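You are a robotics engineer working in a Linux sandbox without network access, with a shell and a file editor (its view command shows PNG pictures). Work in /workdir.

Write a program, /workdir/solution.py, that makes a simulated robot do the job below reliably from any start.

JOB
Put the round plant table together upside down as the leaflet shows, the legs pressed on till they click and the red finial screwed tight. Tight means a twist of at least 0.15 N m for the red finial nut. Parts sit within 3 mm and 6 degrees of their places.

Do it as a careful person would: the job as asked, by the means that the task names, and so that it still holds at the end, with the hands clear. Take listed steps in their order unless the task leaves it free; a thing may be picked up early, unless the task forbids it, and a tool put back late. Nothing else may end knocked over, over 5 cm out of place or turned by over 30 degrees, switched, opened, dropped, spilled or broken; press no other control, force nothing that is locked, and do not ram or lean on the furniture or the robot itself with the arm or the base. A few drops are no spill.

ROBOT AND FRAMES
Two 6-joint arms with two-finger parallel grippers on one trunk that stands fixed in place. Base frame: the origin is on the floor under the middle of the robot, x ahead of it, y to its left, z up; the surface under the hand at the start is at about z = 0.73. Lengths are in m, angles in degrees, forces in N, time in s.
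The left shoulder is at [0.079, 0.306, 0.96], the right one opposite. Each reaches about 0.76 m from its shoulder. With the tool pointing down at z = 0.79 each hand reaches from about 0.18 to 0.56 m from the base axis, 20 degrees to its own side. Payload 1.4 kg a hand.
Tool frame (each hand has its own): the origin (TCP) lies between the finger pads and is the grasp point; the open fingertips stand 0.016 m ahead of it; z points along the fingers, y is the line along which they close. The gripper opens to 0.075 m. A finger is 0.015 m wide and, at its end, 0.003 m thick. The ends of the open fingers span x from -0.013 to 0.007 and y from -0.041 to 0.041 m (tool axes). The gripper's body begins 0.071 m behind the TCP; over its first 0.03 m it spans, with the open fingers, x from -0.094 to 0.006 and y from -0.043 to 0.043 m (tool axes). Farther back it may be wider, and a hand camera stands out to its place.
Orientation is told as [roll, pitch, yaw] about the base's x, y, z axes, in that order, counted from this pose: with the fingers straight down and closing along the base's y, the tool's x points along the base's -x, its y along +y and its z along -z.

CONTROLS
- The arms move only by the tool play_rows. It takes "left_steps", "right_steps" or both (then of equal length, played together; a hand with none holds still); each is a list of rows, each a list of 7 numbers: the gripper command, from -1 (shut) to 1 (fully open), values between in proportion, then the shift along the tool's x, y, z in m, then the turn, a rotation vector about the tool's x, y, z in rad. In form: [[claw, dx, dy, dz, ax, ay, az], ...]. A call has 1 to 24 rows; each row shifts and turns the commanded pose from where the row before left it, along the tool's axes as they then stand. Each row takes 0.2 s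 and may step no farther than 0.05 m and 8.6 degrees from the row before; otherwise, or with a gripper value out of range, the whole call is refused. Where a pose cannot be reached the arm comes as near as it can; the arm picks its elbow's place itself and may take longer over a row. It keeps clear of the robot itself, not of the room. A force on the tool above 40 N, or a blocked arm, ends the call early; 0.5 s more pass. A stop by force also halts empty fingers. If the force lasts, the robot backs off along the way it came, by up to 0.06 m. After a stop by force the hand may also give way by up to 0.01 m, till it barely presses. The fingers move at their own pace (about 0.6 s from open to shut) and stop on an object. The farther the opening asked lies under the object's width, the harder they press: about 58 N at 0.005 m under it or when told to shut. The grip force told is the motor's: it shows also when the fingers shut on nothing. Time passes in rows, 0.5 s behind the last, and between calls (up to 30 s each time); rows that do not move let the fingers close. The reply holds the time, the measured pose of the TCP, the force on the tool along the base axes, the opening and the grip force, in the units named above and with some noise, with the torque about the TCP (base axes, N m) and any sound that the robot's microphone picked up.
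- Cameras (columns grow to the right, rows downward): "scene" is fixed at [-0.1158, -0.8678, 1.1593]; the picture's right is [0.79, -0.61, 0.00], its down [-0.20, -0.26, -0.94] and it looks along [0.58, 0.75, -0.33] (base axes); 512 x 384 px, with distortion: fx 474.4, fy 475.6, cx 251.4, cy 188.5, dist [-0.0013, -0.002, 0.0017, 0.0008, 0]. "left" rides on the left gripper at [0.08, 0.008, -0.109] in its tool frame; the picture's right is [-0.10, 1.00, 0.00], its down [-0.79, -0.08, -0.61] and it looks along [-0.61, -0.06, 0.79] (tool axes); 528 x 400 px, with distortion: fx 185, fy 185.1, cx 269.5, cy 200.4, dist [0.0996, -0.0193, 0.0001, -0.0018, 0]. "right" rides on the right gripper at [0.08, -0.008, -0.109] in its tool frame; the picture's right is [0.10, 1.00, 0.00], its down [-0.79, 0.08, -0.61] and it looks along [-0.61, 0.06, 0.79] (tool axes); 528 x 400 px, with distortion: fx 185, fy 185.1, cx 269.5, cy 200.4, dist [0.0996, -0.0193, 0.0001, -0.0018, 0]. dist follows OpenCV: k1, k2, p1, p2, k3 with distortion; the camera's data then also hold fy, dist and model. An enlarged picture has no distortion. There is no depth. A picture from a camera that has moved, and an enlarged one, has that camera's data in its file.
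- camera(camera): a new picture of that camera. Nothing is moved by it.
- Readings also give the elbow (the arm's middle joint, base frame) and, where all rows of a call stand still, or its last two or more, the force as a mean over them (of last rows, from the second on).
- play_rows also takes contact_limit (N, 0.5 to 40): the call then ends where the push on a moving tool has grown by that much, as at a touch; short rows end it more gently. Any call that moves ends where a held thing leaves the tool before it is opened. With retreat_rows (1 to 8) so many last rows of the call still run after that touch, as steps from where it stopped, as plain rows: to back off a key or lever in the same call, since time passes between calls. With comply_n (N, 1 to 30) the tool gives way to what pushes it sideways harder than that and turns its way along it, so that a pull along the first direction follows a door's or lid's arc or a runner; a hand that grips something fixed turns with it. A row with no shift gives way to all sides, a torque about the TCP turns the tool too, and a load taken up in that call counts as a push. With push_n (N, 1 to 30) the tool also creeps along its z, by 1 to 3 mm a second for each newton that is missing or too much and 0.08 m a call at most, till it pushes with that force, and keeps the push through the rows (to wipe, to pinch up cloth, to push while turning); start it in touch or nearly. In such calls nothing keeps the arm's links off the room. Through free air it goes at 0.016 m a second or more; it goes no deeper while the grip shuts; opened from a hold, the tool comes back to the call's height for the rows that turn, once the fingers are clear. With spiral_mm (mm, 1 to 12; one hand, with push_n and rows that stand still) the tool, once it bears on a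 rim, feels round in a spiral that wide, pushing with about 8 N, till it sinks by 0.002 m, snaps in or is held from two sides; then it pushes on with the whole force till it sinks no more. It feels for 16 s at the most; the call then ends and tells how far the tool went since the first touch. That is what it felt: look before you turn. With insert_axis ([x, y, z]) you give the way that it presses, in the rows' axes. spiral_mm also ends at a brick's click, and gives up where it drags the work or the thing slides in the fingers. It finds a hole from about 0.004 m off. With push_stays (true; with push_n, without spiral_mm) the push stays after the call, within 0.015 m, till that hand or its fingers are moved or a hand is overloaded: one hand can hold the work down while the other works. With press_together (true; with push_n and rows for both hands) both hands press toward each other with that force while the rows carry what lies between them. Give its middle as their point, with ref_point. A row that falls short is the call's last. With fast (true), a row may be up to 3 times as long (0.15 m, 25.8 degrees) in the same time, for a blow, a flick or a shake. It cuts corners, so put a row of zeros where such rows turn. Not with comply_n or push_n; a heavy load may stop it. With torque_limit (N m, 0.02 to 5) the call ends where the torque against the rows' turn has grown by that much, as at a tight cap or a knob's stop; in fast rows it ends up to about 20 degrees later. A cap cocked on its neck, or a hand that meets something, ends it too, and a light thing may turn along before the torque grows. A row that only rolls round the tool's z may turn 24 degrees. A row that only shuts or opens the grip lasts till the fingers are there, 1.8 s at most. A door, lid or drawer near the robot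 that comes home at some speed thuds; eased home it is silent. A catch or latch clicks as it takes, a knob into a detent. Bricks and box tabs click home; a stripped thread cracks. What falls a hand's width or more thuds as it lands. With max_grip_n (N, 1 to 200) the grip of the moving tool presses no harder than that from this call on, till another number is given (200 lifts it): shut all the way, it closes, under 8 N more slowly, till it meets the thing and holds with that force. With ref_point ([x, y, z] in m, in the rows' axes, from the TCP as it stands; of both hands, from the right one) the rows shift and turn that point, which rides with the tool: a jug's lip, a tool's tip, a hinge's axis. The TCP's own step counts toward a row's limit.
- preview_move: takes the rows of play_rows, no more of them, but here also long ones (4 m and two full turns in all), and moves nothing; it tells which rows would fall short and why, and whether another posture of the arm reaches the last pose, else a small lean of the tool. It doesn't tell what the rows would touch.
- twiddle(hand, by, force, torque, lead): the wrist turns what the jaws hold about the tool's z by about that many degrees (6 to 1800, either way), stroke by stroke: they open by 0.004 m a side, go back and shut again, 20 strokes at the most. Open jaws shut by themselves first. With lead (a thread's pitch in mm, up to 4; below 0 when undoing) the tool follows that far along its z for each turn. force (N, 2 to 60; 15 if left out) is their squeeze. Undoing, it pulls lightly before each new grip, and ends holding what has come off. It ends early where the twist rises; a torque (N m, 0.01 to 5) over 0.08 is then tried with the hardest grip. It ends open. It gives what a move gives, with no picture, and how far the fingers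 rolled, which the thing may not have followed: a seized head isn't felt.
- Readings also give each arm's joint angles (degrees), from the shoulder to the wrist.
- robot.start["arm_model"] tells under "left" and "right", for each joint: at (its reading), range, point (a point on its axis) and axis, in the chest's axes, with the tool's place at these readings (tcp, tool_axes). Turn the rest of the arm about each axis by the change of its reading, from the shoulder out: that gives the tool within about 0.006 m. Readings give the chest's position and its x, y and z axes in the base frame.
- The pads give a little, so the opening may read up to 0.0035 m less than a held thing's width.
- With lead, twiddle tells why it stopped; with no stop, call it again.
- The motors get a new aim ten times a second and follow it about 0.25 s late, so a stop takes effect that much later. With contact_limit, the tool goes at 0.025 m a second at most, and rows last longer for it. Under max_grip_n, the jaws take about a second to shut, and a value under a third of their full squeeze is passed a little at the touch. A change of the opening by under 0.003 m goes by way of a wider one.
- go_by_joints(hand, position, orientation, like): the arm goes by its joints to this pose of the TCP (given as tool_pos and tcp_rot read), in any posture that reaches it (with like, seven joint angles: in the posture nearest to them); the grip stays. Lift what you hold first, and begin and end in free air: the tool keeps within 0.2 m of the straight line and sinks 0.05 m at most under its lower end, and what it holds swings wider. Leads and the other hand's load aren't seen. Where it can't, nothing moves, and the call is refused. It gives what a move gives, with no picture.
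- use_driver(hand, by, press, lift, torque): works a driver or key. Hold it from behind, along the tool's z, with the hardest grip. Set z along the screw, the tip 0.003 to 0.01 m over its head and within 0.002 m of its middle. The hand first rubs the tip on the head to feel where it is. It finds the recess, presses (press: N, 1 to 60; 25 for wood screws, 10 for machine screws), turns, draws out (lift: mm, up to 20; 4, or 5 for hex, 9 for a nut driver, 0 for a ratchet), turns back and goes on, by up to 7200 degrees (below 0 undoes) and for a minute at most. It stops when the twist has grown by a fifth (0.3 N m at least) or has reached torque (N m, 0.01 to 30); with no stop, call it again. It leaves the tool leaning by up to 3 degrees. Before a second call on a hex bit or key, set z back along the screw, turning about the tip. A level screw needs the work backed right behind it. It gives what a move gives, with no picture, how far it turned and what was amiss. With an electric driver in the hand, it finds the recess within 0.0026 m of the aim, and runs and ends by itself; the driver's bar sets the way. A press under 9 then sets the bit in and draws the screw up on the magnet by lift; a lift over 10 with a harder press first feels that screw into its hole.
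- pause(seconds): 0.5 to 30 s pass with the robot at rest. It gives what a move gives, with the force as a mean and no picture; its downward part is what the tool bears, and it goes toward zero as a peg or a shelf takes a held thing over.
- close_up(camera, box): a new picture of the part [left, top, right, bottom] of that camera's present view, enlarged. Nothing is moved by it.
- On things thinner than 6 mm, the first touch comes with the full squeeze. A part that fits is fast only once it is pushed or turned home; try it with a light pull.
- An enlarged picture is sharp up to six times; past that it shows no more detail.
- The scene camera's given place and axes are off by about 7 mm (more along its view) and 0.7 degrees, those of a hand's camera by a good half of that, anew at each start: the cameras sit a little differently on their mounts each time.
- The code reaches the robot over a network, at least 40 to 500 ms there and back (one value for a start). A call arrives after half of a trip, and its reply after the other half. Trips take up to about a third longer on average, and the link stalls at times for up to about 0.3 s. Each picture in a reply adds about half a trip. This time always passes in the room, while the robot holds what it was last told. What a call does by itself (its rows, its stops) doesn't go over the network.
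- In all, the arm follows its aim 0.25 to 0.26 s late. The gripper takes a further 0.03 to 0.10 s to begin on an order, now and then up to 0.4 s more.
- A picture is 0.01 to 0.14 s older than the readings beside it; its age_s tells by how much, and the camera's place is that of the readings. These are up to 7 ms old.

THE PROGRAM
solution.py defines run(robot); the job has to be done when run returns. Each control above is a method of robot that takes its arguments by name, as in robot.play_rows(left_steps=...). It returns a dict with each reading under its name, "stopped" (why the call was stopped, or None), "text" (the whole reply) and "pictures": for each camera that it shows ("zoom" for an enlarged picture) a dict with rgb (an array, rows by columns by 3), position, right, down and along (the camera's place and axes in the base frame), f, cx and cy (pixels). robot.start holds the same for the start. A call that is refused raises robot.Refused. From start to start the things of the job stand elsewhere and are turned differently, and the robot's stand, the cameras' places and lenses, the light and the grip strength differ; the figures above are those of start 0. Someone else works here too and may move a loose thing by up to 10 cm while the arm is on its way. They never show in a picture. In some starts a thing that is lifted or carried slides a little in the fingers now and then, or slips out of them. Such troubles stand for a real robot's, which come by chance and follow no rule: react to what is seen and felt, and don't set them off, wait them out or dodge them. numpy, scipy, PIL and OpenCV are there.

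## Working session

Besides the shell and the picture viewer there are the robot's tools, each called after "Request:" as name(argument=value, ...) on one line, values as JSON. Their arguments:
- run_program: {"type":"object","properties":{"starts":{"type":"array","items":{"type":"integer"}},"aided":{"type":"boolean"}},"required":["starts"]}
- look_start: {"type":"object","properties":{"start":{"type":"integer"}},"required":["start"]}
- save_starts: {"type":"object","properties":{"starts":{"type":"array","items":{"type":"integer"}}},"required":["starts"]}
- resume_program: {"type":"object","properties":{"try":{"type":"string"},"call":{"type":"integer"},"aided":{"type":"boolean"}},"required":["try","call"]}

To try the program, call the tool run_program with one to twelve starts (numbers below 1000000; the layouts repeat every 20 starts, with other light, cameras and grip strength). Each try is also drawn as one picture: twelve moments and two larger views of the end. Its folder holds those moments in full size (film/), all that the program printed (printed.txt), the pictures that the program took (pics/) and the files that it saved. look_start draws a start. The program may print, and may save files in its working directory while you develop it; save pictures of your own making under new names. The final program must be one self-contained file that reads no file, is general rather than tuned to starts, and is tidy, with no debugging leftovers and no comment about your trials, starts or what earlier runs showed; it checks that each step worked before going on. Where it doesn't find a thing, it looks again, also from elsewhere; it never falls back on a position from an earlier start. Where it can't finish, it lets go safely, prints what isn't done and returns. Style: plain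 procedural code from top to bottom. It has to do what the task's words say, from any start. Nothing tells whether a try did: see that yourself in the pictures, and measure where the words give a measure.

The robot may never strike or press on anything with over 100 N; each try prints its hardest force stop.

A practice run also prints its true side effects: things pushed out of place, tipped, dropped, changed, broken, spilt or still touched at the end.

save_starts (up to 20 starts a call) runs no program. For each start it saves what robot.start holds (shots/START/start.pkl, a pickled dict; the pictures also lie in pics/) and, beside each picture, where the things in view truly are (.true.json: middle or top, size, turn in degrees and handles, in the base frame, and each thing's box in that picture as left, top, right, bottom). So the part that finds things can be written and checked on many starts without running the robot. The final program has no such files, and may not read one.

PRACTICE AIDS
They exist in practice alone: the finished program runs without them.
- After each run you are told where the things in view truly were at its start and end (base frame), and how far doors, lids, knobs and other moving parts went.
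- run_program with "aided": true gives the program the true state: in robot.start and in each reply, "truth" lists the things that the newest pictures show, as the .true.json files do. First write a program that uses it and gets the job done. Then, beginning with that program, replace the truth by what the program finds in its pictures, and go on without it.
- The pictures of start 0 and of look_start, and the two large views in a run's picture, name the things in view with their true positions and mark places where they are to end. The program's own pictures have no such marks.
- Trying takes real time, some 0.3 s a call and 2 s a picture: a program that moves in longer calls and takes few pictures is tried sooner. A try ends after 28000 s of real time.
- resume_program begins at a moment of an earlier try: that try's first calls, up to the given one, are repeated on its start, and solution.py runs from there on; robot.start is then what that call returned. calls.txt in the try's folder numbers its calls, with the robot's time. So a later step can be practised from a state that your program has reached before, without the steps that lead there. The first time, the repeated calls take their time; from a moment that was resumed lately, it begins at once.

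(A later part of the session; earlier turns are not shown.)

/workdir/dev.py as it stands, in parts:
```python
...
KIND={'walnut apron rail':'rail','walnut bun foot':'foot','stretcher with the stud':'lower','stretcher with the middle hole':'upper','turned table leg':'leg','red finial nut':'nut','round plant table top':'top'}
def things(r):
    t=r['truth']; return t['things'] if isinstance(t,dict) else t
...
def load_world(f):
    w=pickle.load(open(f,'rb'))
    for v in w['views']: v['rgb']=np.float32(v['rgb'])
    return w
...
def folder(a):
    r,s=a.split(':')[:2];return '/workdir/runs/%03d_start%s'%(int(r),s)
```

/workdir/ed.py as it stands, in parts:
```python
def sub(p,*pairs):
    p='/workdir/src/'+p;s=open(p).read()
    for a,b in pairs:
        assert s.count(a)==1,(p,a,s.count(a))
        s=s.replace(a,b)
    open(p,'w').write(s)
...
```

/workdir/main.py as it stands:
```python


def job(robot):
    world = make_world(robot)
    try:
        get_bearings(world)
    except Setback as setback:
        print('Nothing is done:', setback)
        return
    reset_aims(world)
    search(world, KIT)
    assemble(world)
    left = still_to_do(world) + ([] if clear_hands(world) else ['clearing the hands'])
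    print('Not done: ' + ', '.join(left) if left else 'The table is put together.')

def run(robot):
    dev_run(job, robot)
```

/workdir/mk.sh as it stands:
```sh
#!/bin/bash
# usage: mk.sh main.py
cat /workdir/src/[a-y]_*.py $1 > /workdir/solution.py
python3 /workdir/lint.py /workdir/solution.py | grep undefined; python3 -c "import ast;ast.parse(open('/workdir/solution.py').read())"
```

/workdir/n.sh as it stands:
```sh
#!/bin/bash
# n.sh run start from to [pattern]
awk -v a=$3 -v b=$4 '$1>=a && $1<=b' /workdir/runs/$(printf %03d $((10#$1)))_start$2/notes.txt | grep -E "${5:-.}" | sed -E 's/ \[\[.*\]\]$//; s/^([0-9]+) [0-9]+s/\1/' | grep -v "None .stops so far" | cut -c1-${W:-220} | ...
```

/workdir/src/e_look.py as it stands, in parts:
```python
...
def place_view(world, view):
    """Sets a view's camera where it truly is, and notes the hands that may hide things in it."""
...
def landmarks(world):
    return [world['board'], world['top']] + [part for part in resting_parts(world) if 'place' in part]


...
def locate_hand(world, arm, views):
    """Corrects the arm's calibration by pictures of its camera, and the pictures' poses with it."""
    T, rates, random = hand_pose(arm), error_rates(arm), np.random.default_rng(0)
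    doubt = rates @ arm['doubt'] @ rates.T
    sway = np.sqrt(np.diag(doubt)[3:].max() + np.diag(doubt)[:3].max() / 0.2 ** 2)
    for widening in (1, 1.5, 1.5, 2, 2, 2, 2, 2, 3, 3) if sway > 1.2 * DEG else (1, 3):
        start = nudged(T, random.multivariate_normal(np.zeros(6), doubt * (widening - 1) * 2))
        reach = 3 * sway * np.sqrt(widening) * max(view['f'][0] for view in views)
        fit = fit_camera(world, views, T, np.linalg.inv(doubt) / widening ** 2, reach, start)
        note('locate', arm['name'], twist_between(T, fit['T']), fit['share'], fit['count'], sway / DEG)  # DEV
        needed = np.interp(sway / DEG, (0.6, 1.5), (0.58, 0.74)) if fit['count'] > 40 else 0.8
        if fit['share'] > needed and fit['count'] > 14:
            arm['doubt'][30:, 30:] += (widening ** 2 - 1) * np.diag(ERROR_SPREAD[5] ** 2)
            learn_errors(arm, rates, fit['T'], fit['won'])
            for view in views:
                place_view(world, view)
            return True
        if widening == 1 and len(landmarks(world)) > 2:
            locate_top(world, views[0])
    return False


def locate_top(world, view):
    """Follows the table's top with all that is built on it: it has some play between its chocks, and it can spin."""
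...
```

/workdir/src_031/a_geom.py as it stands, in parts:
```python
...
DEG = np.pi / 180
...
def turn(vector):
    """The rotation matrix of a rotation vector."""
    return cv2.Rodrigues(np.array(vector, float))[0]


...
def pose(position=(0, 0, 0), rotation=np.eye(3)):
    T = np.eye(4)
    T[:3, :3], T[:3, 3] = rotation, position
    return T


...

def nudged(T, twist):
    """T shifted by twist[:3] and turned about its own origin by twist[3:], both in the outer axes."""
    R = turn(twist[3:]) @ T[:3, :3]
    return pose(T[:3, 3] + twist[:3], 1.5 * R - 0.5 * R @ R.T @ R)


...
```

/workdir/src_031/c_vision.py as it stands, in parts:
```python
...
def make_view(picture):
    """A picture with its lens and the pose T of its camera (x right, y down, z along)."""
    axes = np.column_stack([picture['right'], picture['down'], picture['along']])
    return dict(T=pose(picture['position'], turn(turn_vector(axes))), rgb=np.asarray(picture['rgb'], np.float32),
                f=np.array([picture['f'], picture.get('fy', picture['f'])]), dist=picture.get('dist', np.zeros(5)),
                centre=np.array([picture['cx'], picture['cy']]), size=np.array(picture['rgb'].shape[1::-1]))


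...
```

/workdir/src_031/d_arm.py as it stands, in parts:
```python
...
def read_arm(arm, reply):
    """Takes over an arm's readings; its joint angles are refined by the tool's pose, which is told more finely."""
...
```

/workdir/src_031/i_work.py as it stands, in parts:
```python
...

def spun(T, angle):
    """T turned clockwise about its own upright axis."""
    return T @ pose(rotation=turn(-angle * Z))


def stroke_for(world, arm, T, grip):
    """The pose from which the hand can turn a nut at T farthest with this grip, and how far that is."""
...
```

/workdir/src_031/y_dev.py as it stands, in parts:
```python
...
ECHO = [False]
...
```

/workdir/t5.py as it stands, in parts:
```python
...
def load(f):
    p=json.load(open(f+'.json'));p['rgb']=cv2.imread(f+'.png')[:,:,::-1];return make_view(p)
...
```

```bash
cd /workdir; export OMP_NUM_THREADS=1; cat > /tmp/e.py <<'E'
from ed import *
sub('a_geom.py',('''def nudged(T, twist):''','''def spun(T, angle):
    """T turned clockwise about its own upright axis."""
    return T @ pose(rotation=turn(-angle * Z))


def nudged(T, twist):'''))
sub('e_look.py',('''        if widening == 1 and len(landmarks(world)) > 2:
''','''        if widening == 1 and sway < 0.6 * DEG and len(landmarks(world)) > 2:
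'''))
E
PYTHONPATH=/workdir python3 /tmp/e.py; cat > t63.py <<'E'
from dev import *
f=folder('031:214');st,log=pickle.load(open(f+'/log.pkl','rb'));ECHO[0]=True
for c in (419,421,422,425,429):
    w=load_world(f+'/world_425.pkl');n,k,r,_=log[c-1];cam=k['camera'];name='zoom' if n=='close_up' else cam
    arm=w['arms'][cam]
    last=[l[2] for l in log[:c] if not isinstance(l[2],str) and cam+'_tcp_rot' in l[2]][-1]
    for a in w['arms'].values(): read_arm(a,last)
    pic=dict(r['pictures'][name],rgb=cv2.imread(f+'/pics/%03d_%s.png'%(c,name))[:,:,::-1])
    v=place_view(w,dict(make_view(pic),camera=cam));t=time.time()
    print(c,locate_hand(w,arm,[v]));locate_top(w,v);print(time.time()-t)
E
python3 t63.py
```

```text
[ WARN:0@2.421] global loadsave.cpp:275 findDecoder imread_('/workdir/runs/031_start214/pics/419_zoom.png'): can't open/read file: check file path/integrity
Traceback (most recent call last):
  File "/workdir/t63.py", line 8, in <module>
    pic=dict(r['pictures'][name],rgb=cv2.imread(f+'/pics/%03d_%s.png'%(c,name))[:,:,::-1])
                                     ~~~~~~~~~~~~~~~~~~~~~~~~~~~~~~~~~~~~~~~~~~^^^^^^^^^^
TypeError: 'NoneType' object is not subscriptable
```

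```bash
cd /workdir; ls runs/031_start214/pics | grep png | tr '\n' ' ' | cut -c1000-; grep -n "cv2.imread\|pics" t4*.py t5*.py | head
```

```text
ng 236_zoom.png 248_zoom.png 252_zoom.png 253_left.png 254_right.png 255_scene.png 256_zoom.png 259_left.png 260_zoom.png 267_zoom.png 269_left.png 274_zoom.png 287_zoom.png 289_left.png 290_zoom.png 296_zoom.png 298_left.png 302_zoom.png 312_zoom.png 314_left.png 315_zoom.png 323_zoom.png 325_left.png 328_zoom.png 339_zoom.png 340_left.png 341_right.png 342_scene.png 344_left.png 345_zoom.png 351_zoom.png 353_left.png 356_zoom.png 365_zoom.png 366_left.png 367_right.png 368_scene.png 371_right.png 372_zoom.png 378_zoom.png 380_right.png 382_zoom.png 390_zoom.png 394_zoom.png 395_left.png 396_right.png 397_scene.png 399_right.png 400_zoom.png 407_zoom.png 409_right.png 411_zoom.png 418_zoom.png 422_zoom.png 423_left.png 424_right.png 425_scene.png 427_left.png 428_zoom.png 432_left.png 433_zoom.png 441_zoom.png 443_left.png 446_zoom.png 461_zoom.png 463_left.png 464_zoom.png 466_left.png 467_zoom.png 472_right.png 574_zoom.png 576_right.png 577_zoom.png 579_right.png 580_zoom.png 582_right.png 594_zoom.png 596_right.png 597_zoom.png 599_right.png 600_zoom.png 602_right.png 614_zoom.png 616_right.png 617_zoom.png 619_right.png 620_zoom.png 622_right.png 633_zoom.png 635_right.png 636_zoom.png 638_right.png 639_zoom.png 641_right.png 654_zoom.png 656_right.png 657_zoom.png 659_right.png 660_zoom.png 662_right.png 674_zoom.png 676_right.png 677_zoom.png 685_zoom.png 688_right.png 690_zoom.png 696_zoom.png 700_zoom.png 702_right.png 703_zoom.png 708_zoom.png 710_right.png 712_zoom.png 720_zoom.png 724_zoom.png 726_right.png 727_zoom.png 733_zoom.png 735_right.png 737_zoom.png 743_zoom.png 747_zoom.png 750_left.png 751_zoom.png 759_zoom.png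 761_left.png 764_zoom.png 773_zoom.png 777_zoom.png 779_left.png 780_zoom.png 
t5.py:4:    p=json.load(open(f+'.json'));p['rgb']=cv2.imread(f+'.png')[:,:,::-1];return make_view(p)
t5.py:15:        v=load('runs/006_start0/pics/%03d_zoom'%k);T=tool(st,h)
```

```bash
cd /workdir; export OMP_NUM_THREADS=1; cat >> dev.py <<'E'
def picture_at(f,log,c):
    files=sorted(glob.glob(f+'/pics/*.png'),key=lambda p:int(os.path.basename(p).split('_')[0]));files=[p for p in files if not os.path.basename(p).startswith('000')]
    i=sum(l[0] in('camera','close_up') for l in log[:c])-1;n,k,r,_=log[c-1]
    return dict(r['pictures']['zoom' if n=='close_up' else k['camera']],rgb=cv2.imread(files[i])[:,:,::-1]),k['camera']
E
cat > t63.py <<'E'
from dev import *
f=folder('031:214');st,log=pickle.load(open(f+'/log.pkl','rb'));ECHO[0]=True
for c in (419,421,422,425,429):
    w=load_world(f+'/world_425.pkl');pic,cam=picture_at(f,log,c)
    arm=w['arms'][cam]
    last=[l[2] for l in log[:c] if not isinstance(l[2],str) and cam+'_tcp_rot' in l[2]][-1]
    for a in w['arms'].values(): read_arm(a,last)
    v=place_view(w,dict(make_view(pic),camera=cam));t=time.time()
    print(c,locate_hand(w,arm,[v]));locate_top(w,v);print(time.time()-t)
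E
python3 t63.py
```

```text
0 0s locate left [0.5 1.4 0.0|-0.06 0.26 -0.33] 0.475 490 0.272
0 0s top [0.1 -1.0 0.0|0.00 -0.01 7.50] [-0.3 -0.2 9.0|0.00 -0.01 7.43] 0.713 581 17
0 0s locate left [1.3 -0.3 -0.8|-0.08 0.33 -0.31] 0.836 850 0.272
419 True
0 0s top [-0.0 0.0 0.0|0.00 0.00 -0.09] [-0.4 -0.2 9.0|0.00 0.00 7.34] 0.82 611 1
2.4191253185272217
0 0s locate left [0.1 0.4 -0.3|0.05 -0.02 -0.08] 0.619 356 0.294
421 True
0 0s top [-1.0 -1.5 0.0|0.00 -0.00 7.30] [-1.5 -0.7 9.0|0.00 -0.00 7.23] 0.774 285 17
1.1408939361572266
0 0s locate left [-0.1 0.9 0.1|0.01 0.03 -0.10] 0.414 350 0.294
0 0s top [-0.9 -1.8 0.0|0.01 -0.01 7.45] [-1.4 -1.0 9.0|0.01 -0.01 7.37] 0.727 553 17
0 0s locate left [0.8 0.2 -0.5|-0.15 0.23 -0.03] 0.847 723 0.294
422 True
0 0s top [-0.0 0.0 -0.0|0.00 0.00 -0.02] [-1.4 -1.0 9.0|0.00 0.00 7.35] 0.844 576 1
2.2819554805755615
0 0s locate left [0.2 0.5 0.0|0.03 0.05 -0.08] 0.403 294 0.277
0 0s top [-0.6 -1.6 0.0|0.00 -0.00 7.10] [-1.1 -0.8 9.0|0.00 -0.00 7.03] 0.649 429 17
0 0s locate left [1.3 0.8 -0.4|-0.20 0.19 -0.22] 0.838 611 0.277
425 True
0 0s top [0.0 0.0 -0.0|0.00 -0.00 0.07] [-1.0 -0.7 9.0|0.00 -0.00 7.10] 0.843 492 1
1.8830583095550537
0 0s locate right [0.3 0.6 0.3|-0.03 0.18 0.09] 0.547 313 0.273
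0 0s top [-0.5 -1.0 -0.0|0.00 -0.00 7.33] [-0.9 -0.2 9.0|0.00 -0.00 7.25] 0.776 320 17
0 0s locate right [0.5 0.1 0.5|-0.09 0.26 0.09] 0.875 482 0.273
429 True
0 0s top [-0.1 -0.0 0.0|0.00 0.00 0.06] [-1.0 -0.2 9.0|0.00 0.00 7.32] 0.857 321 1
1.3791346549987793
```

```bash
cd /workdir; grep -n "SETBACK" runs/031_start211/notes.txt; a=$(grep SETBACK runs/031_start211/notes.txt | head -1 | cut -d' ' -f1); W=210 H=70 ./n.sh 031 211 $((a-12)) 900 "=====|plan|SETBACK|examine|closed|grip|forget|search|find"
```

```text
251:148 229s SETBACK out of the left arm's reach
630:512 888s SETBACK the fingers missed the foot
633:513 894s SETBACK no clear way for the right arm
638:515 913s SETBACK the foot is not seen where it was
139 examine leg <492.5 265.5 737.5 yaw 0.2 tilt 1.2> -> leg <488.6 266.0 739.8 yaw 0.0 tilt 0.2> True 0.866 146 -0.606 0 1 0 [0.732 0.732 0.736 0.736 0.737 -0.0698 -0.0748 -0.126 -0.144 -0.107 -0.105 -0.0717 -0
144 closed 22.6 60.1 [-0.0 -0.2 -1.2|1.76 -0.24 -1.02]
146 grip [-1.3 -0.1 0.9|0.17 -1.16 -0.13] 0.816 [0.828 0.829 0.829 0.829 0.525 0.59] 122 22.6
146 grip purchase 74.2 False
146 plan leg 1.53 1
148 SETBACK out of the left arm's reach
148 ===== leg <488.6 266.0 739.8 yaw 0.2 tilt 0.2>
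148 plan leg 3.37 6
151 grip [0.2 0.1 -0.0|-0.04 -0.08 -0.02] 0.796 [0.921 0.923 0.554 0.554 0.538 0.337] 123 22.6
158 plan leg 2.2 5
162 examine leg <315.9 60.6 738.8 yaw 2.5 tilt 0.2> -> leg <314.7 61.5 739.3 yaw 2.5 tilt 0.3> True 0.705 75.4 0.496 0 1 0 [0.921 0.921 0.922 -0.0671 -0.053 -0.0099 0.0191 0.207 0.248 0.269 0.291 -0.0519 -0.060
169 closed 22.6 60.1 [-0.6 1.4 0.5|-1.32 -1.61 -0.73]
171 grip [0.0 0.0 0.6|0.79 2.06 0.06] 0.74 [0.904 0.904 0.904 0.905 0.322 0.904] 98.5 22.6
171 grip purchase 76.5 False
171 plan leg 1.04 1
176 grip [-0.2 -0.0 0.2|-0.01 0.01 0.00] 0.706 [0.889 0.889 0.734 0.611 0.34 0.475] 93.9 22.6
185 ===== leg <494.0 202.3 737.6 yaw 0.2 tilt 2.7>
185 plan leg 2.34 2
189 examine leg <494.0 202.3 737.6 yaw 0.2 tilt 2.7> -> leg <488.6 203.9 739.9 yaw 0.2 tilt 0.1> True 0.883 132 0.236 0 1 0 [1.01 0.251]
193 closed 22.6 59.8 [-0.9 1.8 -0.1|0.13 0.33 -0.22]
195 grip [-0.4 -0.0 -0.7|-1.13 -0.21 0.47] 0.847 [0.848 0.847 0.848 0.847 0.55 0.433] 131 22.6
195 grip purchase 72 False
195 plan leg 1.22 1
202 grip [-0.5 -0.0 0.9|0.09 0.31 -0.04] 0.845 [0.984 0.974 0.713 0.519 0.684 0.361] 110 22.6
215 ===== leg <489.3 140.9 739.2 yaw -0.2 tilt 0.6>
215 plan leg 2.18 2
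218 examine leg <489.3 140.9 739.2 yaw -0.2 tilt 0.6> -> leg <488.4 140.5 740.3 yaw -0.3 tilt 0.1> True 0.861 127 0.543 0 1 0 [1.09 1.09 1.09 1.09 1.09 -0.0625 -0.0965 -0.126 -0.167 -0.205 -0.254 -0.107 -0.123 
222 closed 22.6 60.4 [-2.0 -0.4 -0.3|0.09 0.24 0.04]
224 grip [-0.3 -0.1 -0.1|0.61 -0.33 -0.23] 0.89 [1.09] 138 22.6
224 grip purchase 76.5 False
224 plan leg 1.12 1
229 grip [-0.1 0.0 0.2|-0.02 0.12 -0.04] 0.804 [0.949 0.95 0.675 0.475 0.675 0.46] 105 22.6
238 ===== leg <488.1 78.5 741.0 yaw 0.2 tilt 0.2>
238 plan leg 2.08 2
241 examine leg <488.1 78.5 741.0 yaw 0.2 tilt 0.2> -> leg <489.2 79.6 739.8 yaw 0.2 tilt 0.1> True 0.828 115 0.0908 0 1 0 [0.921 0.921 0.921 0.0562 0.047 0.0594 0.121 -0.149 -0.174 0.323 0.335 -0.0545 -0.0803 
248 closed 22.6 59.7 [0.8 -1.0 0.0|-0.26 -0.34 0.32]
250 grip [-0.4 -0.0 1.2|0.23 0.71 -0.07] 0.865 [0.961 0.959 0.959 0.959 0.534 0.96] 128 22.6
250 grip purchase 81 False
250 plan leg 1.06 1
255 grip [0.0 0.0 -0.0|-0.01 0.01 0.00] 0.848 [1.04 1.03 0.701 0.684 0.661 0.378] 115 22.6
262 ===== lower <371.1 -355.1 746.8 yaw 90.2 tilt 0.6>
262 plan lower 2.03 4
266 examine lower <371.1 -355.1 746.8 yaw 90.2 tilt 0.6> -> lower <370.5 -355.0 746.9 yaw 90.2 tilt 0.3> True 0.889 213 0.892 0 1 2 [2.15 0.888 1.19 1.52]
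271 closed 22.9 59.9 [-0.7 0.5 1.4|-0.08 0.10 0.20]
273 grip [-0.0 -0.1 0.9|-0.03 -0.20 -0.09] 0.902 [1.79] 218 22.9
273 grip purchase 99 False
273 plan lower 1.01 1
277 grip [0.0 0.0 -0.3|-0.13 0.08 0.00] 0.903 [1.76] 256 22.9
285 grip [0.1 -0.0 -0.1|-0.18 -0.70 0.07] 0.896 [1.55] 236 22.9
289 ===== upper <306.3 -355.4 747.3 yaw 90.3 tilt 0.9>
289 plan upper 2.29 12
292 examine upper <306.3 -355.4 747.3 yaw 90.3 tilt 0.9> -> upper <305.8 -355.4 746.6 yaw 90.2 tilt 1.5> True 0.912 99.4 0.974 0 0.947 2 [1.79 1.79 1.79 1.79 1.8 0.323 0.326 0.653 0.677 0.331 0.34 0.332 0.322 0
297 closed 22.9 60.5 [-1.4 0.1 -0.4|-0.03 0.49 0.11]
299 grip [0.8 -0.3 -0.9|0.52 -0.21 -0.89] 0.914 [1.19] 150 22.9
299 grip purchase 148 False
299 plan upper 1.06 1
303 grip [-0.2 0.1 -0.1|-0.03 0.17 0.10] 0.91 [1.4] 154 22.9
308 grip [0.3 0.1 0.0|0.01 0.24 0.17] 0.907 [1.21] 143 22.9
312 ===== nut <585.5 -39.1 729.0 yaw 0.2 tilt 0.4>
312 plan nut 2.86 2
315 examine nut <585.5 -39.1 729.0 yaw 0.2 tilt 0.4> -> nut <584.0 -38.8 729.8 yaw 0.4 tilt 0.2> True 0.924 61 0.965 0 1 0 [1.28 0.878]
324 closed 23.8 60 [-0.9 0.5 0.8|-2.42 -1.04 -0.13]
326 grip [-0.7 0.0 -0.2|-1.44 -1.77 0.80] 0.923 [1.12] 42.4 23.8
326 grip purchase 54 False
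326 plan nut 1.19 1
330 grip [-0.0 -0.0 0.1|-0.07 -0.31 0.04] 0.915 [1.16] 43.9 23.8
341 ===== tighten
426 ===== foot <274.5 246.1 740.6 yaw 0.2 tilt 1.1>
426 plan foot 2.39 2
429 examine foot <274.5 246.1 740.6 yaw 0.2 tilt 1.1> -> foot <274.2 247.0 738.8 yaw 0.6 tilt 0.4> True 0.925 66.6 0.82 0 1 0 [1.23 0.546]
```

```bash
cd /workdir; W=190 H=40 ./n.sh 031 211 498 535; export OMP_NUM_THREADS=1; python3 - <<'E'
from dev import *
st,log=pickle.load(open(folder('031:211')+'/log.pkl','rb'))
for c,(n,k,r,t) in enumerate(log,1):
    if 495<c<530 and not isinstance(r,str) and 'truth' in r and n in('camera','close_up'):
        print(c,[(t['centre'],t.get('tilt')) for t in things(r) if KIND.get(t['name'])=='foot' and t['centre'][2]<0.9])
E
```

```text
500 locate left [-0.2 0.1 0.5|0.00 -0.04 -0.08] 0.832 715 0.221
500 top [0.0 0.0 -0.0|-0.00 0.00 0.04] [-0.2 0.5 9.0|-0.00 0.00 0.00] 0.815 567
500 confirm foot [(-0.2 0.5 -0.2)] 0.813 0.844 0.927
500 ===== foot <579.4 7.8 730.7 yaw 0.2 tilt 0.7>
500 plan foot 2.42 2
502 locate left [0.6 1.0 2.2|-0.20 -0.41 0.10] 0.426 112 0.305
502 locate left [-2.3 1.9 3.5|-0.65 -1.63 -0.26] 0.359 103 0.305
503 locate left [1.2 -0.3 1.9|-0.29 -0.16 0.18] 0.669 100 0.305
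503 examine foot <579.4 7.8 730.7 yaw 0.2 tilt 0.7> -> foot <578.8 4.1 731.0 yaw 0.1 tilt 0.4> True 0.925 71.2 0.955 0 1 0 [1.27 0.58]
504   home 0 (-1.2 2.5 2.0) 1.44
505   home 1 (-0.4 -0.1 3.0) 1.04
506   home 2 (-1.0 0.3 2.9) 0.634
507   home 0 (-1.5 -1.0 3.1) 1.86
508   home 1 (0.0 -0.5 1.0) 0.567
509 closed 0 40.4 [-0.1 -0.4 0.3|0.04 -0.36 -0.01]
512 SETBACK the fingers missed the foot
512 ===== foot <578.8 4.1 731.0 yaw 0.2 tilt 0.4>
512 plan foot 2.49 2
513 SETBACK no clear way for the right arm
513 ===== foot <578.8 4.1 731.0 yaw 0.2 tilt 0.4>
513 plan foot 2.69 4
515 locate left [0.4 -0.1 0.3|-0.10 -0.12 -0.03] 0.882 267 0.281
515 forget foot <578.8 4.1 731.0 yaw 0.2 tilt 0.4> True
515 SETBACK the foot is not seen where it was
516 locate left [0.0 -0.0 0.0|-0.00 -0.01 -0.01] 0.88 266 0.0937
517 locate right [0.1 0.1 -0.0|0.04 0.01 -0.01] 0.907 172 0.315
518 find foot <591.3 62.7 729.2 yaw 0.0 tilt 0.1> True 0.922 55.3 0.738 0 1 0
519 locate left [0.0 -0.0 0.1|0.01 -0.04 -0.01] 0.925 50.9 0.0696
519 examine foot <591.3 62.7 729.2 yaw 0.0 tilt 0.1> -> foot <591.4 62.9 729.8 yaw -0.1 tilt 0.5> True 0.925 68.4 0.957 0 1 0 [1.28 0.575]
519 search []
519 ===== foot <591.4 62.9 729.8 yaw -0.1 tilt 0.5>
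519 plan foot 2.59 2
521 locate left [-0.3 -0.4 -0.5|0.09 0.08 0.03] 0.88 241 0.226
522 locate left [0.0 -0.1 -0.1|0.01 0.05 -0.02] 0.925 74 0.102
522 examine foot <591.4 62.9 729.8 yaw -0.1 tilt 0.5> -> foot <591.4 62.7 729.7 yaw -0.3 tilt 0.3> True 0.925 68.4 0.955 0 1 0 [1.26 0.578]
523   home 0 (-1.7 4.5 1.0) 2.7
524   home 1 (1.0 -1.2 3.4) 2.25
525   home 2 (-2.0 1.3 2.5) 0.741
526   home 0 (-0.0 -0.4 0.9) 0.548
527 closed 26.7 59.8 [0.0 -0.5 0.9|0.09 0.20 -0.00]
496 [([0.58, 0.007, 0.74], 0)]
500 [([0.58, 0.007, 0.74], 0)]
502 [([0.58, 0.007, 0.74], 0)]
503 [([0.58, 0.007, 0.74], 0)]
515 [([0.592, 0.062, 0.74], 0)]
516 [([0.592, 0.062, 0.74], 0)]
517 [([0.592, 0.062, 0.74], 0)]
518 [([0.592, 0.062, 0.74], 0)]
519 [([0.592, 0.062, 0.74], 0)]
521 [([0.592, 0.062, 0.74], 0)]
522 [([0.592, 0.062, 0.74], 0)]
529 [([0.593, 0.06, 0.78], 0)]
```

```bash
cd /workdir; ./mk.sh main.py; python3 -c "import ast;ast.parse(open('solution.py').read())"; df -h . | tail -1; du -sh runs
```

```text
/dev/vda        252G  8.4G   73G  11% /
6.6G	runs
```

Request:
run_program(starts=[230,231,232,233,234,235,236,237,238,212], aided=true)

```text
start 230: the program ran to its end; ended at 956 s after 582 calls; force stops 0; side effects: none; picture: runs/032_start230/film.png
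truly, at the start (base frame, m): walnut apron rail middle [0.424, -0.305, 0.754], turned -80.0 degrees; walnut bun foot middle [0.297, 0.187, 0.749], turned 85.0 degrees; walnut apron rail middle [0.567, -0.505, 0.751], turned -28.0 degrees; walnut bun foot middle [0.578, 0.242, 0.74], turned -5.0 degrees; walnut apron rail middle [0.227, -0.332, 0.75], turned -38.0 degrees; walnut bun foot middle [0.579, 0.111, 0.74], turned -61.0 degrees; walnut apron rail middle [0.603, -0.375, 0.745], turned 84.0 degrees; walnut bun foot middle [0.353, 0.283, 0.749], turned -129.0 degrees; stretcher with the stud middle [0.37, -0.355, 0.756], turned -90.0 degrees; stretcher with the middle hole middle [0.305, -0.355, 0.753], turned -90.0 degrees; turned table leg middle [0.49, 0.265, 0.817], turned -90.0 degrees; turned table leg middle [0.49, 0.203, 0.817], turned -90.0 degrees; turned table leg middle [0.49, 0.141, 0.817], turned -90.0 degrees; turned table leg middle [0.49, 0.079, 0.817], turned -90.0 degrees; red finial nut middle [0.226, 0.0, 0.739], turned -175.0 degrees; round plant table top middle [0.405, -0.09, 0.755], turned -90.0 degrees
truly, at the end (base frame, m): walnut apron rail middle [0.343, -0.09, 0.77], turned -90.0 degrees; walnut bun foot middle [0.464, -0.148, 0.912], turned 42.0 degrees; walnut apron rail middle [0.404, -0.149, 0.77], turned 0.0 degrees; walnut bun foot middle [0.462, -0.028, 0.912], turned -64.0 degrees; walnut apron rail middle [0.463, -0.088, 0.77], turned -89.0 degrees; walnut bun foot middle [0.342, -0.029, 0.912], turned -65.0 degrees; walnut apron rail middle [0.402, -0.029, 0.77], turned 1.0 degrees; walnut bun foot middle [0.344, -0.149, 0.912], turned -142.0 degrees; stretcher with the stud middle [0.403, -0.089, 0.9], turned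 45.0 degrees; stretcher with the middle hole middle [0.403, -0.089, 0.896], turned 136.0 degrees; turned table leg middle [0.464, -0.148, 0.833], turned -90.0 degrees; turned table leg middle [0.344, -0.15, 0.833], turned -89.0 degrees; turned table leg middle [0.462, -0.028, 0.833], turned 166.0 degrees; turned table leg middle [0.342, -0.03, 0.833], turned -89.0 degrees; red finial nut middle [0.403, -0.089, 0.911], turned 53.0 degrees; yellow cloth middle [0.56, 0.429, 0.746], its own corners [[0.547, 0.525, 0.731], [0.475, 0.428, 0.731], [0.547, 0.339, 0.738], [0.656, 0.505, 0.732]], 30% lying open
(second look)
The rail is not in its place.
Setback: no grip leads the rail to its place
Setback: no grip leads the rail to its place
Setback: no grip leads the rail to its place
Setback: no grip leads the rail to its place
The table is put together.
calls 582 pics 145 real 1436 cpu 271 MB 263

start 231: the program ran to its end; ended at 772 s after 518 calls; force stops 0; side effects: none; picture: runs/032_start231/film.png
truly, at the start (base frame, m): walnut apron rail middle [0.211, -0.339, 0.745], turned -98.0 degrees; walnut bun foot middle [0.394, 0.224, 0.749], turned -53.0 degrees; walnut apron rail middle [0.485, -0.448, 0.754], turned 87.0 degrees; walnut bun foot middle [0.475, 0.336, 0.74], turned 177.0 degrees; walnut apron rail middle [0.552, -0.328, 0.754], turned 175.0 degrees; walnut bun foot middle [0.58, 0.007, 0.74], turned -62.0 degrees; walnut apron rail middle [0.573, -0.466, 0.751], turned 175.0 degrees; walnut bun foot middle [0.276, 0.247, 0.749], turned -47.0 degrees; stretcher with the stud middle [0.37, -0.355, 0.756], turned -90.0 degrees; stretcher with the middle hole middle [0.305, -0.355, 0.753], turned -90.0 degrees; turned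 table leg middle [0.49, 0.265, 0.817], turned -90.0 degrees; turned table leg middle [0.49, 0.203, 0.817], turned -90.0 degrees; turned table leg middle [0.49, 0.141, 0.817], turned -90.0 degrees; turned table leg middle [0.49, 0.079, 0.817], turned -90.0 degrees; red finial nut middle [0.584, -0.04, 0.739], turned 179.0 degrees; round plant table top middle [0.405, -0.09, 0.755], turned -90.0 degrees
truly, at the end (base frame, m): walnut apron rail middle [0.464, -0.091, 0.77], turned -90.0 degrees; walnut bun foot middle [0.344, -0.15, 0.912], turned -174.0 degrees; walnut apron rail middle [0.404, -0.03, 0.77], turned 179.0 degrees; walnut bun foot middle [0.465, -0.031, 0.912], turned 177.0 degrees; walnut apron rail middle [0.404, -0.15, 0.77], turned 180.0 degrees; walnut bun foot middle [0.344, -0.03, 0.912], turned -61.0 degrees; walnut apron rail middle [0.344, -0.09, 0.77], turned -90.0 degrees; walnut bun foot middle [0.464, -0.151, 0.912], turned -47.0 degrees; stretcher with the stud middle [0.404, -0.091, 0.9], turned 44.0 degrees; stretcher with the middle hole middle [0.404, -0.09, 0.896], turned -45.0 degrees; turned table leg middle [0.464, -0.15, 0.833], turned -120.0 degrees; turned table leg middle [0.344, -0.15, 0.833], turned -91.0 degrees; turned table leg middle [0.464, -0.03, 0.833], turned -179.0 degrees; turned table leg middle [0.344, -0.03, 0.833], turned -90.0 degrees; red finial nut middle [0.404, -0.091, 0.911], turned -159.0 degrees
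The table is put together.
calls 518 pics 125 real 1184 cpu 83 MB 253

start 232: the program ran to its end; ended at 874 s after 608 calls; force stops 0; side effects: none; picture: runs/032_start232/film.png
truly, at the start (base frame, m): walnut apron rail middle [0.49, -0.32, 0.754], turned -114.0 degrees; walnut bun foot middle [0.42, 0.227, 0.749], turned 143.0 degrees; walnut apron rail middle [0.337, -0.359, 0.745], turned -85.0 degrees; walnut bun foot middle [0.43, 0.324, 0.743], turned -70.0 degrees; walnut apron rail middle [0.721, -0.381, 0.745], turned -144.0 degrees; walnut bun foot middle [0.489, 0.244, 0.749], turned -140.0 degrees; walnut apron rail middle [0.525, -0.465, 0.754], turned 0.0 degrees; walnut bun foot middle [0.673, 0.178, 0.74], turned -165.0 degrees; stretcher with the stud middle [0.384, -0.244, 0.748], turned 177.0 degrees; stretcher with the middle hole middle [0.397, -0.381, 0.753], turned 85.0 degrees; turned table leg middle [0.59, 0.265, 0.817], turned -90.0 degrees; turned table leg middle [0.59, 0.203, 0.817], turned -90.0 degrees; turned table leg middle [0.59, 0.141, 0.817], turned -90.0 degrees; turned table leg middle [0.59, 0.079, 0.817], turned -90.0 degrees; red finial nut middle [0.486, 0.365, 0.739], turned -147.0 degrees; round plant table top middle [0.505, -0.09, 0.755], turned -90.0 degrees
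truly, at the end (base frame, m): walnut apron rail middle [0.563, -0.09, 0.77], turned -89.0 degrees; walnut bun foot middle [0.563, -0.151, 0.912], turned 23.0 degrees; walnut apron rail middle [0.443, -0.092, 0.77], turned 91.0 degrees; walnut bun foot middle [0.563, -0.03, 0.912], turned 152.0 degrees; walnut apron rail middle [0.504, -0.151, 0.77], turned -180.0 degrees; walnut bun foot middle [0.444, -0.152, 0.912], turned -94.0 degrees; walnut apron rail middle [0.503, -0.031, 0.77], turned 1.0 degrees; walnut bun foot middle [0.442, -0.032, 0.912], turned 149.0 degrees; stretcher with the stud middle [0.502, -0.091, 0.9], turned -135.0 degrees; stretcher with the middle hole middle [0.503, -0.091, 0.896], turned -44.0 degrees; turned table leg middle [0.564, -0.15, 0.833], turned -75.0 degrees; turned table leg middle [0.562, -0.03, 0.833], turned -163.0 degrees; turned table leg middle [0.444, -0.152, 0.833], turned -89.0 degrees; turned table leg middle [0.442, -0.032, 0.833], turned -88.0 degrees; red finial nut middle [0.502, -0.091, 0.911], turned -130.0 degrees
Setback: the rail is not seen where it was
The table is put together.
calls 608 pics 134 real 1296 cpu 89 MB 269

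start 233: the program ran to its end; ended at 974 s after 556 calls; force stops 0; side effects: none; picture: runs/032_start233/film.png
truly, at the start (base frame, m): walnut apron rail middle [0.58, -0.214, 0.745], turned 81.0 degrees; walnut bun foot middle [0.548, 0.161, 0.749], turned -36.0 degrees; walnut apron rail middle [0.588, -0.427, 0.75], turned -19.0 degrees; walnut bun foot middle [0.572, 0.106, 0.74], turned 104.0 degrees; walnut apron rail middle [0.45, -0.295, 0.754], turned -90.0 degrees; walnut bun foot middle [0.275, 0.131, 0.749], turned 93.0 degrees; walnut apron rail middle [0.214, -0.343, 0.75], turned 27.0 degrees; walnut bun foot middle [0.412, -0.247, 0.749], turned -180.0 degrees; stretcher with the stud middle [0.39, -0.377, 0.753], turned -77.0 degrees; stretcher with the middle hole middle [0.315, -0.341, 0.753], turned -95.0 degrees; turned table leg middle [0.49, 0.265, 0.817], turned -90.0 degrees; turned table leg middle [0.49, 0.203, 0.817], turned -90.0 degrees; turned table leg middle [0.49, 0.141, 0.817], turned -90.0 degrees; turned table leg middle [0.49, 0.079, 0.817], turned -90.0 degrees; round plant table top middle [0.405, -0.09, 0.755], turned -90.0 degrees; plant table parts board middle [0.405, -0.09, 0.74], turned -90.0 degrees
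truly, at the end (base frame, m): walnut apron rail middle [0.405, -0.151, 0.77], turned -180.0 degrees; walnut bun foot middle [0.345, -0.151, 0.912], turned -128.0 degrees; walnut apron rail middle [0.345, -0.091, 0.77], turned 90.0 degrees; walnut bun foot middle [0.345, -0.03, 0.912], turned 57.0 degrees; walnut apron rail middle [0.405, -0.031, 0.77], turned 180.0 degrees; walnut bun foot middle [0.465, -0.151, 0.912], turned -57.0 degrees; walnut apron rail middle [0.465, -0.091, 0.77], turned 90.0 degrees; walnut bun foot middle [0.466, -0.031, 0.912], turned 90.0 degrees; stretcher with the stud middle [0.406, -0.091, 0.9], turned 45.0 degrees; stretcher with the middle hole middle [0.406, -0.091, 0.896], turned 135.0 degrees; turned table leg middle [0.465, -0.151, 0.833], turned -45.0 degrees; turned table leg middle [0.345, -0.151, 0.833], turned -74.0 degrees; turned table leg middle [0.465, -0.031, 0.833], turned -75.0 degrees; turned table leg middle [0.345, -0.031, 0.833], turned -91.0 degrees; red finial nut middle [0.406, -0.091, 0.911], turned -93.0 degrees
The table is put together.
calls 556 pics 129 real 1344 cpu 81 MB 270

start 234: the program ran to its end; ended at 1143 s after 607 calls; force stops 0; side effects: none; picture: runs/032_start234/film.png
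truly, at the start (base frame, m): walnut apron rail middle [0.588, -0.108, 0.736], turned -83.0 degrees; walnut bun foot middle [0.293, 0.091, 0.749], turned 0.0 degrees; walnut apron rail middle [0.249, -0.341, 0.753], turned 128.0 degrees; walnut bun foot middle [0.481, 0.376, 0.74], turned 171.0 degrees; walnut apron rail middle [0.583, 0.021, 0.736], turned 77.0 degrees; walnut bun foot middle [0.353, 0.198, 0.749], turned -91.0 degrees; walnut apron rail middle [0.579, -0.495, 0.736], turned -98.0 degrees; walnut bun foot middle [0.377, 0.095, 0.749], turned -117.0 degrees; stretcher with the stud middle [0.348, -0.337, 0.753], turned 91.0 degrees; stretcher with the middle hole middle [0.22, -0.101, 0.736], turned 79.0 degrees; turned table leg middle [0.49, 0.265, 0.817], turned -90.0 degrees; turned table leg middle [0.49, 0.203, 0.817], turned -90.0 degrees; turned table leg middle [0.49, 0.141, 0.817], turned -90.0 degrees; turned table leg middle [0.49, 0.079, 0.817], turned -90.0 degrees; red finial nut middle [0.279, 0.282, 0.748], turned -139.0 degrees; round plant table top middle [0.405, -0.09, 0.755], turned -90.0 degrees
truly, at the end (base frame, m): walnut apron rail middle [0.404, -0.15, 0.77], turned -179.0 degrees; walnut bun foot middle [0.344, -0.151, 0.912], turned 1.0 degrees; walnut apron rail middle [0.463, -0.09, 0.77], turned 90.0 degrees; walnut bun foot middle [0.342, -0.031, 0.912], turned 171.0 degrees; walnut bun foot middle [0.463, -0.149, 0.912], turned -91.0 degrees; walnut apron rail middle [0.402, -0.03, 0.77], turned 1.0 degrees; walnut bun foot middle [0.462, -0.029, 0.912], turned -117.0 degrees; stretcher with the stud middle [0.403, -0.09, 0.9], turned -135.0 degrees; stretcher with the middle hole middle [0.403, -0.09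, 0.896], turned 136.0 degrees; turned table leg middle [0.464, -0.149, 0.833], turned -58.0 degrees; turned table leg middle [0.344, -0.151, 0.833], turned 150.0 degrees; turned table leg middle [0.462, -0.029, 0.833], turned -74.0 degrees; turned table leg middle [0.342, -0.031, 0.833], turned -89.0 degrees; red finial nut middle [0.403, -0.09, 0.911], turned -122.0 degrees
The table is put together.
calls 607 pics 145 real 1553 cpu 138 MB 247

start 235: the program ran to its end; ended at 926 s after 595 calls; force stops 0; side effects: none; picture: runs/032_start235/film.png
truly, at the start (base frame, m): walnut apron rail middle [0.551, -0.262, 0.754], turned 85.0 degrees; walnut bun foot middle [0.422, 0.337, 0.74], turned -131.0 degrees; walnut apron rail middle [0.576, -0.38, 0.751], turned -169.0 degrees; walnut bun foot middle [0.606, 0.18, 0.74], turned -134.0 degrees; walnut apron rail middle [0.267, -0.344, 0.754], turned -81.0 degrees; walnut bun foot middle [0.352, 0.339, 0.74], turned 25.0 degrees; walnut apron rail middle [0.59, -0.477, 0.736], turned 91.0 degrees; walnut bun foot middle [0.279, 0.205, 0.749], turned -103.0 degrees; stretcher with the stud middle [0.386, -0.359, 0.754], turned -103.0 degrees; stretcher with the middle hole middle [0.305, -0.355, 0.753], turned -90.0 degrees; turned table leg middle [0.49, 0.265, 0.817], turned -90.0 degrees; turned table leg middle [0.49, 0.203, 0.817], turned -90.0 degrees; turned table leg middle [0.49, 0.141, 0.817], turned -90.0 degrees; turned table leg middle [0.49, 0.079, 0.817], turned -90.0 degrees; red finial nut middle [0.567, 0.232, 0.743], turned -18.0 degrees; round plant table top middle [0.405, -0.09, 0.755], turned -90.0 degrees
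truly, at the end (base frame, m): walnut apron rail middle [0.405, -0.03, 0.77], turned 0.0 degrees; walnut bun foot middle [0.465, -0.03, 0.912], turned -130.0 degrees; walnut apron rail middle [0.405, -0.15, 0.77], turned -180.0 degrees; walnut bun foot middle [0.344, -0.03, 0.912], turned -134.0 degrees; walnut apron rail middle [0.464, -0.089, 0.77], turned -90.0 degrees; walnut bun foot middle [0.345, -0.15, 0.912], turned -125.0 degrees; walnut bun foot middle [0.465, -0.15, 0.912], turned 168.0 degrees; stretcher with the stud middle [0.405, -0.09, 0.9], turned -135.0 degrees; stretcher with the middle hole middle [0.404, -0.09, 0.896], turned 135.0 degrees; turned table leg middle [0.465, -0.15, 0.833], turned -90.0 degrees; turned table leg middle [0.345, -0.15, 0.833], turned 135.0 degrees; turned table leg middle [0.465, -0.03, 0.833], turned -165.0 degrees; turned table leg middle [0.345, -0.03, 0.833], turned -90.0 degrees; red finial nut middle [0.405, -0.09, 0.911], turned -8.0 degrees
The table is put together.
calls 595 pics 156 real 1287 cpu 115 MB 274

start 236: the program ran to its end; ended at 985 s after 575 calls; force stops 0; side effects: none; picture: runs/032_start236/film.png
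truly, at the start (base frame, m): walnut apron rail middle [0.472, -0.372, 0.754], turned 178.0 degrees; walnut bun foot middle [0.312, 0.261, 0.749], turned 60.0 degrees; walnut apron rail middle [0.584, -0.48, 0.745], turned 85.0 degrees; walnut bun foot middle [0.443, 0.255, 0.749], turned 100.0 degrees; walnut apron rail middle [0.479, -0.276, 0.754], turned 94.0 degrees; walnut bun foot middle [0.304, 0.128, 0.749], turned 7.0 degrees; walnut apron rail middle [0.578, -0.378, 0.75], turned -132.0 degrees; walnut bun foot middle [0.263, 0.074, 0.749], turned 133.0 degrees; stretcher with the stud middle [0.376, -0.41, 0.756], turned -101.0 degrees; stretcher with the middle hole middle [0.305, -0.355, 0.753], turned -90.0 degrees; turned table leg middle [0.49, 0.265, 0.817], turned -90.0 degrees; turned table leg middle [0.49, 0.203, 0.817], turned -90.0 degrees; turned table leg middle [0.49, 0.141, 0.817], turned -90.0 degrees; turned table leg middle [0.49, 0.079, 0.817], turned -90.0 degrees; red finial nut middle [0.202, -0.235, 0.739], turned -85.0 degrees; yellow cloth middle [0.56, 0.429, 0.746], its own corners [[0.547, 0.525, 0.731], [0.475, 0.428, 0.731], [0.547, 0.339, 0.738], [0.656, 0.505, 0.732]], 30% lying open
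truly, at the end (base frame, m): walnut apron rail middle [0.465, -0.091, 0.77], turned -90.0 degrees; walnut bun foot middle [0.465, -0.151, 0.912], turned -74.0 degrees; walnut apron rail middle [0.345, -0.091, 0.77], turned 90.0 degrees; walnut bun foot middle [0.345, -0.03, 0.912], turned 116.0 degrees; walnut apron rail middle [0.405, -0.031, 0.77], turned 0.0 degrees; walnut bun foot middle [0.345, -0.151, 0.912], turned -97.0 degrees; walnut apron rail middle [0.405, -0.151, 0.77], turned -180.0 degrees; walnut bun foot middle [0.465, -0.031, 0.912], turned -135.0 degrees; stretcher with the stud middle [0.405, -0.091, 0.9], turned -135.0 degrees; stretcher with the middle hole middle [0.405, -0.09, 0.896], turned -45.0 degrees; turned table leg middle [0.345, -0.031, 0.833], turned -169.0 degrees; turned table leg middle [0.465, -0.151, 0.833], turned -165.0 degrees; turned table leg middle [0.345, -0.151, 0.833], turned -179.0 degrees; turned table leg middle [0.465, -0.031, 0.833], turned -61.0 degrees; red finial nut middle [0.405, -0.091, 0.911], turned 60.0 degrees
Setback: the leg slipped out of the fingers
Setback: the leg is not seen where it was
The table is put together.
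calls 575 pics 144 real 1337 cpu 106 MB 254

start 237: the program ran to its end; ended at 802 s after 537 calls; force stops 0; side effects: none; picture: runs/032_start237/film.png
truly, at the start (base frame, m): walnut apron rail middle [0.566, 0.109, 0.745], turned -28.0 degrees; walnut bun foot middle [0.353, 0.586, 0.749], turned -18.0 degrees; walnut apron rail middle [0.282, 0.175, 0.754], turned 84.0 degrees; walnut bun foot middle [0.229, 0.483, 0.74], turned -92.0 degrees; walnut apron rail middle [0.226, 0.247, 0.754], turned -83.0 degrees; walnut bun foot middle [0.3, 0.631, 0.749], turned -125.0 degrees; walnut apron rail middle [0.453, 0.24, 0.754], turned 166.0 degrees; walnut bun foot middle [0.243, 0.365, 0.749], turned -133.0 degrees; stretcher with the stud middle [0.325, 0.184, 0.756], turned 78.0 degrees; stretcher with the middle hole middle [0.253, 0.172, 0.753], turned -102.0 degrees; turned table leg middle [0.563, 0.739, 0.817], turned -102.0 degrees; turned table leg middle [0.55, 0.679, 0.817], turned -102.0 degrees; turned table leg middle [0.537, 0.618, 0.817], turned -102.0 degrees; turned table leg middle [0.524, 0.557, 0.817], turned -102.0 degrees; red finial nut middle [0.631, 0.76, 0.748], turned -174.0 degrees; round plant table top middle [0.406, 0.41, 0.755], turned -102.0 degrees
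truly, at the end (base frame, m): walnut apron rail middle [0.347, 0.423, 0.77], turned 78.0 degrees; walnut bun foot middle [0.334, 0.364, 0.912], turned -23.0 degrees; walnut apron rail middle [0.418, 0.469, 0.77], turned -13.0 degrees; walnut bun foot middle [0.451, 0.339, 0.912], turned -89.0 degrees; walnut apron rail middle [0.464, 0.397, 0.77], turned 78.0 degrees; walnut bun foot middle [0.36, 0.482, 0.912], turned 163.0 degrees; walnut apron rail middle [0.393, 0.351, 0.77], turned 167.0 degrees; walnut bun foot middle [0.477, 0.456, 0.912], turned -170.0 degrees; stretcher with the stud middle [0.405, 0.41, 0.9], turned 32.0 degrees; stretcher with the middle hole middle [0.405, 0.41, 0.896], turned -58.0 degrees; turned table leg middle [0.334, 0.364, 0.833], turned -87.0 degrees; turned table leg middle [0.359, 0.482, 0.833], turned -102.0 degrees; turned table leg middle [0.451, 0.339, 0.833], turned -102.0 degrees; turned table leg middle [0.477, 0.456, 0.833], turned -102.0 degrees; red finial nut middle [0.405, 0.41, 0.911], turned -141.0 degrees; round plant table top middle [0.405, 0.41, 0.755], turned -102.0 degrees
The table is put together.
calls 537 pics 134 real 1220 cpu 117 MB 248

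start 238: the program ran to its end; ended at 944 s after 527 calls; force stops 1, the hardest at 40 N; side effects: none; picture: runs/032_start238/film.png
truly, at the start (base frame, m): walnut apron rail middle [0.574, -0.234, 0.75], turned 121.0 degrees; walnut bun foot middle [0.315, 0.303, 0.749], turned -40.0 degrees; walnut apron rail middle [0.42, -0.463, 0.754], turned 90.0 degrees; walnut bun foot middle [0.58, 0.099, 0.74], turned -23.0 degrees; walnut apron rail middle [0.431, -0.346, 0.754], turned 110.0 degrees; walnut bun foot middle [0.332, 0.232, 0.749], turned -105.0 degrees; walnut apron rail middle [0.487, -0.364, 0.754], turned 83.0 degrees; walnut bun foot middle [0.582, -0.069, 0.74], turned 32.0 degrees; stretcher with the stud middle [0.548, -0.436, 0.748], turned -77.0 degrees; stretcher with the middle hole middle [0.305, -0.355, 0.753], turned -90.0 degrees; turned table leg middle [0.49, 0.265, 0.817], turned -90.0 degrees; turned table leg middle [0.49, 0.203, 0.817], turned -90.0 degrees; turned table leg middle [0.49, 0.141, 0.817], turned -90.0 degrees; turned table leg middle [0.49, 0.079, 0.817], turned -90.0 degrees; red finial nut middle [0.443, 0.089, 0.748], turned -161.0 degrees; round plant table top middle [0.405, -0.09, 0.755], turned -90.0 degrees
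truly, at the end (base frame, m): walnut apron rail middle [0.343, -0.09, 0.77], turned 91.0 degrees; walnut bun foot middle [0.464, -0.149, 0.912], turned -27.0 degrees; walnut apron rail middle [0.403, -0.03, 0.77], turned -179.0 degrees; walnut bun foot middle [0.463, -0.029, 0.912], turned -82.0 degrees; walnut apron rail middle [0.463, -0.089, 0.77], turned -90.0 degrees; walnut bun foot middle [0.344, -0.15, 0.912], turned -29.0 degrees; walnut apron rail middle [0.404, -0.149, 0.77], turned 0.0 degrees; walnut bun foot middle [0.343, -0.03, 0.912], turned 93.0 degrees; stretcher with the stud middle [0.403, -0.09, 0.9], turned 45.0 degrees; stretcher with the middle hole middle [0.404, -0.09, 0.896], turned -44.0 degrees; turned table leg middle [0.464, -0.149, 0.833], turned -59.0 degrees; turned table leg middle [0.344, -0.15, 0.833], turned -179.0 degrees; turned table leg middle [0.463, -0.029, 0.833], turned 165.0 degrees; turned table leg middle [0.343, -0.03, 0.833], turned -90.0 degrees; red finial nut middle [0.403, -0.09, 0.911], turned -52.0 degrees; yellow cloth middle [0.56, 0.429, 0.746], its own corners [[0.547, 0.525, 0.731], [0.475, 0.428, 0.731], [0.547, 0.339, 0.738], [0.656, 0.505, 0.732]], 30% lying open
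Setback: the right arm was stopped in row 1 (right hand): the force on the tool passed its limit at 40 N (the readings are from after the stop); the commanded pose is now the measured one
The table is put together.
calls 527 pics 123 real 1277 cpu 84 MB 233

start 212: the program ran to its end; ended at 1175 s after 675 calls; force stops 0; side effects: none; picture: runs/032_start212/film.png
truly, at the start (base frame, m): walnut apron rail middle [0.49, -0.32, 0.754], turned -114.0 degrees; walnut bun foot middle [0.42, 0.227, 0.749], turned 143.0 degrees; walnut apron rail middle [0.337, -0.359, 0.745], turned -85.0 degrees; walnut bun foot middle [0.43, 0.324, 0.743], turned -70.0 degrees; walnut apron rail middle [0.721, -0.381, 0.745], turned -144.0 degrees; walnut bun foot middle [0.489, 0.244, 0.749], turned -140.0 degrees; walnut apron rail middle [0.525, -0.465, 0.754], turned 0.0 degrees; walnut bun foot middle [0.673, 0.178, 0.74], turned -165.0 degrees; stretcher with the stud middle [0.384, -0.244, 0.748], turned 177.0 degrees; stretcher with the middle hole middle [0.397, -0.381, 0.753], turned 85.0 degrees; turned table leg middle [0.59, 0.265, 0.817], turned -90.0 degrees; turned table leg middle [0.59, 0.203, 0.817], turned -90.0 degrees; turned table leg middle [0.59, 0.141, 0.817], turned -90.0 degrees; turned table leg middle [0.59, 0.079, 0.817], turned -90.0 degrees; red finial nut middle [0.486, 0.365, 0.739], turned -147.0 degrees; round plant table top middle [0.505, -0.09, 0.755], turned -90.0 degrees
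truly, at the end (base frame, m): walnut apron rail middle [0.505, -0.151, 0.77], turned -179.0 degrees; walnut bun foot middle [0.565, -0.151, 0.912], turned 50.0 degrees; walnut apron rail middle [0.565, -0.091, 0.77], turned 90.0 degrees; walnut bun foot middle [0.565, -0.031, 0.912], turned 140.0 degrees; walnut apron rail middle [0.505, -0.031, 0.77], turned -180.0 degrees; walnut bun foot middle [0.445, -0.151, 0.912], turned -110.0 degrees; walnut apron rail middle [0.445, -0.091, 0.77], turned 90.0 degrees; walnut bun foot middle [0.445, -0.031, 0.912], turned 149.0 degrees; stretcher with the stud middle [0.505, -0.091, 0.9], turned -135.0 degrees; stretcher with the middle hole middle [0.505, -0.091, 0.896], turned -45.0 degrees; turned table leg middle [0.565, -0.15, 0.833], turned -76.0 degrees; turned table leg middle [0.565, -0.031, 0.833], turned -179.0 degrees; turned table leg middle [0.445, -0.151, 0.833], turned -90.0 degrees; turned table leg middle [0.445, -0.031, 0.833], turned -90.0 degrees; red finial nut middle [0.505, -0.091, 0.911], turned 52.0 degrees
(second look)
The rail is not in its place.
Setback: no grip leads the rail to its place
Setback: no grip leads the rail to its place
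Setback: no grip leads the rail to its place
Setback: no grip leads the rail to its place
Setback: no grip leads the rail to its place
Setback: the nut is not seen where it was
Setback: no grip leads the nut to its place
The table is put together.
calls 675 pics 154 real 1667 cpu 269 MB 273
```

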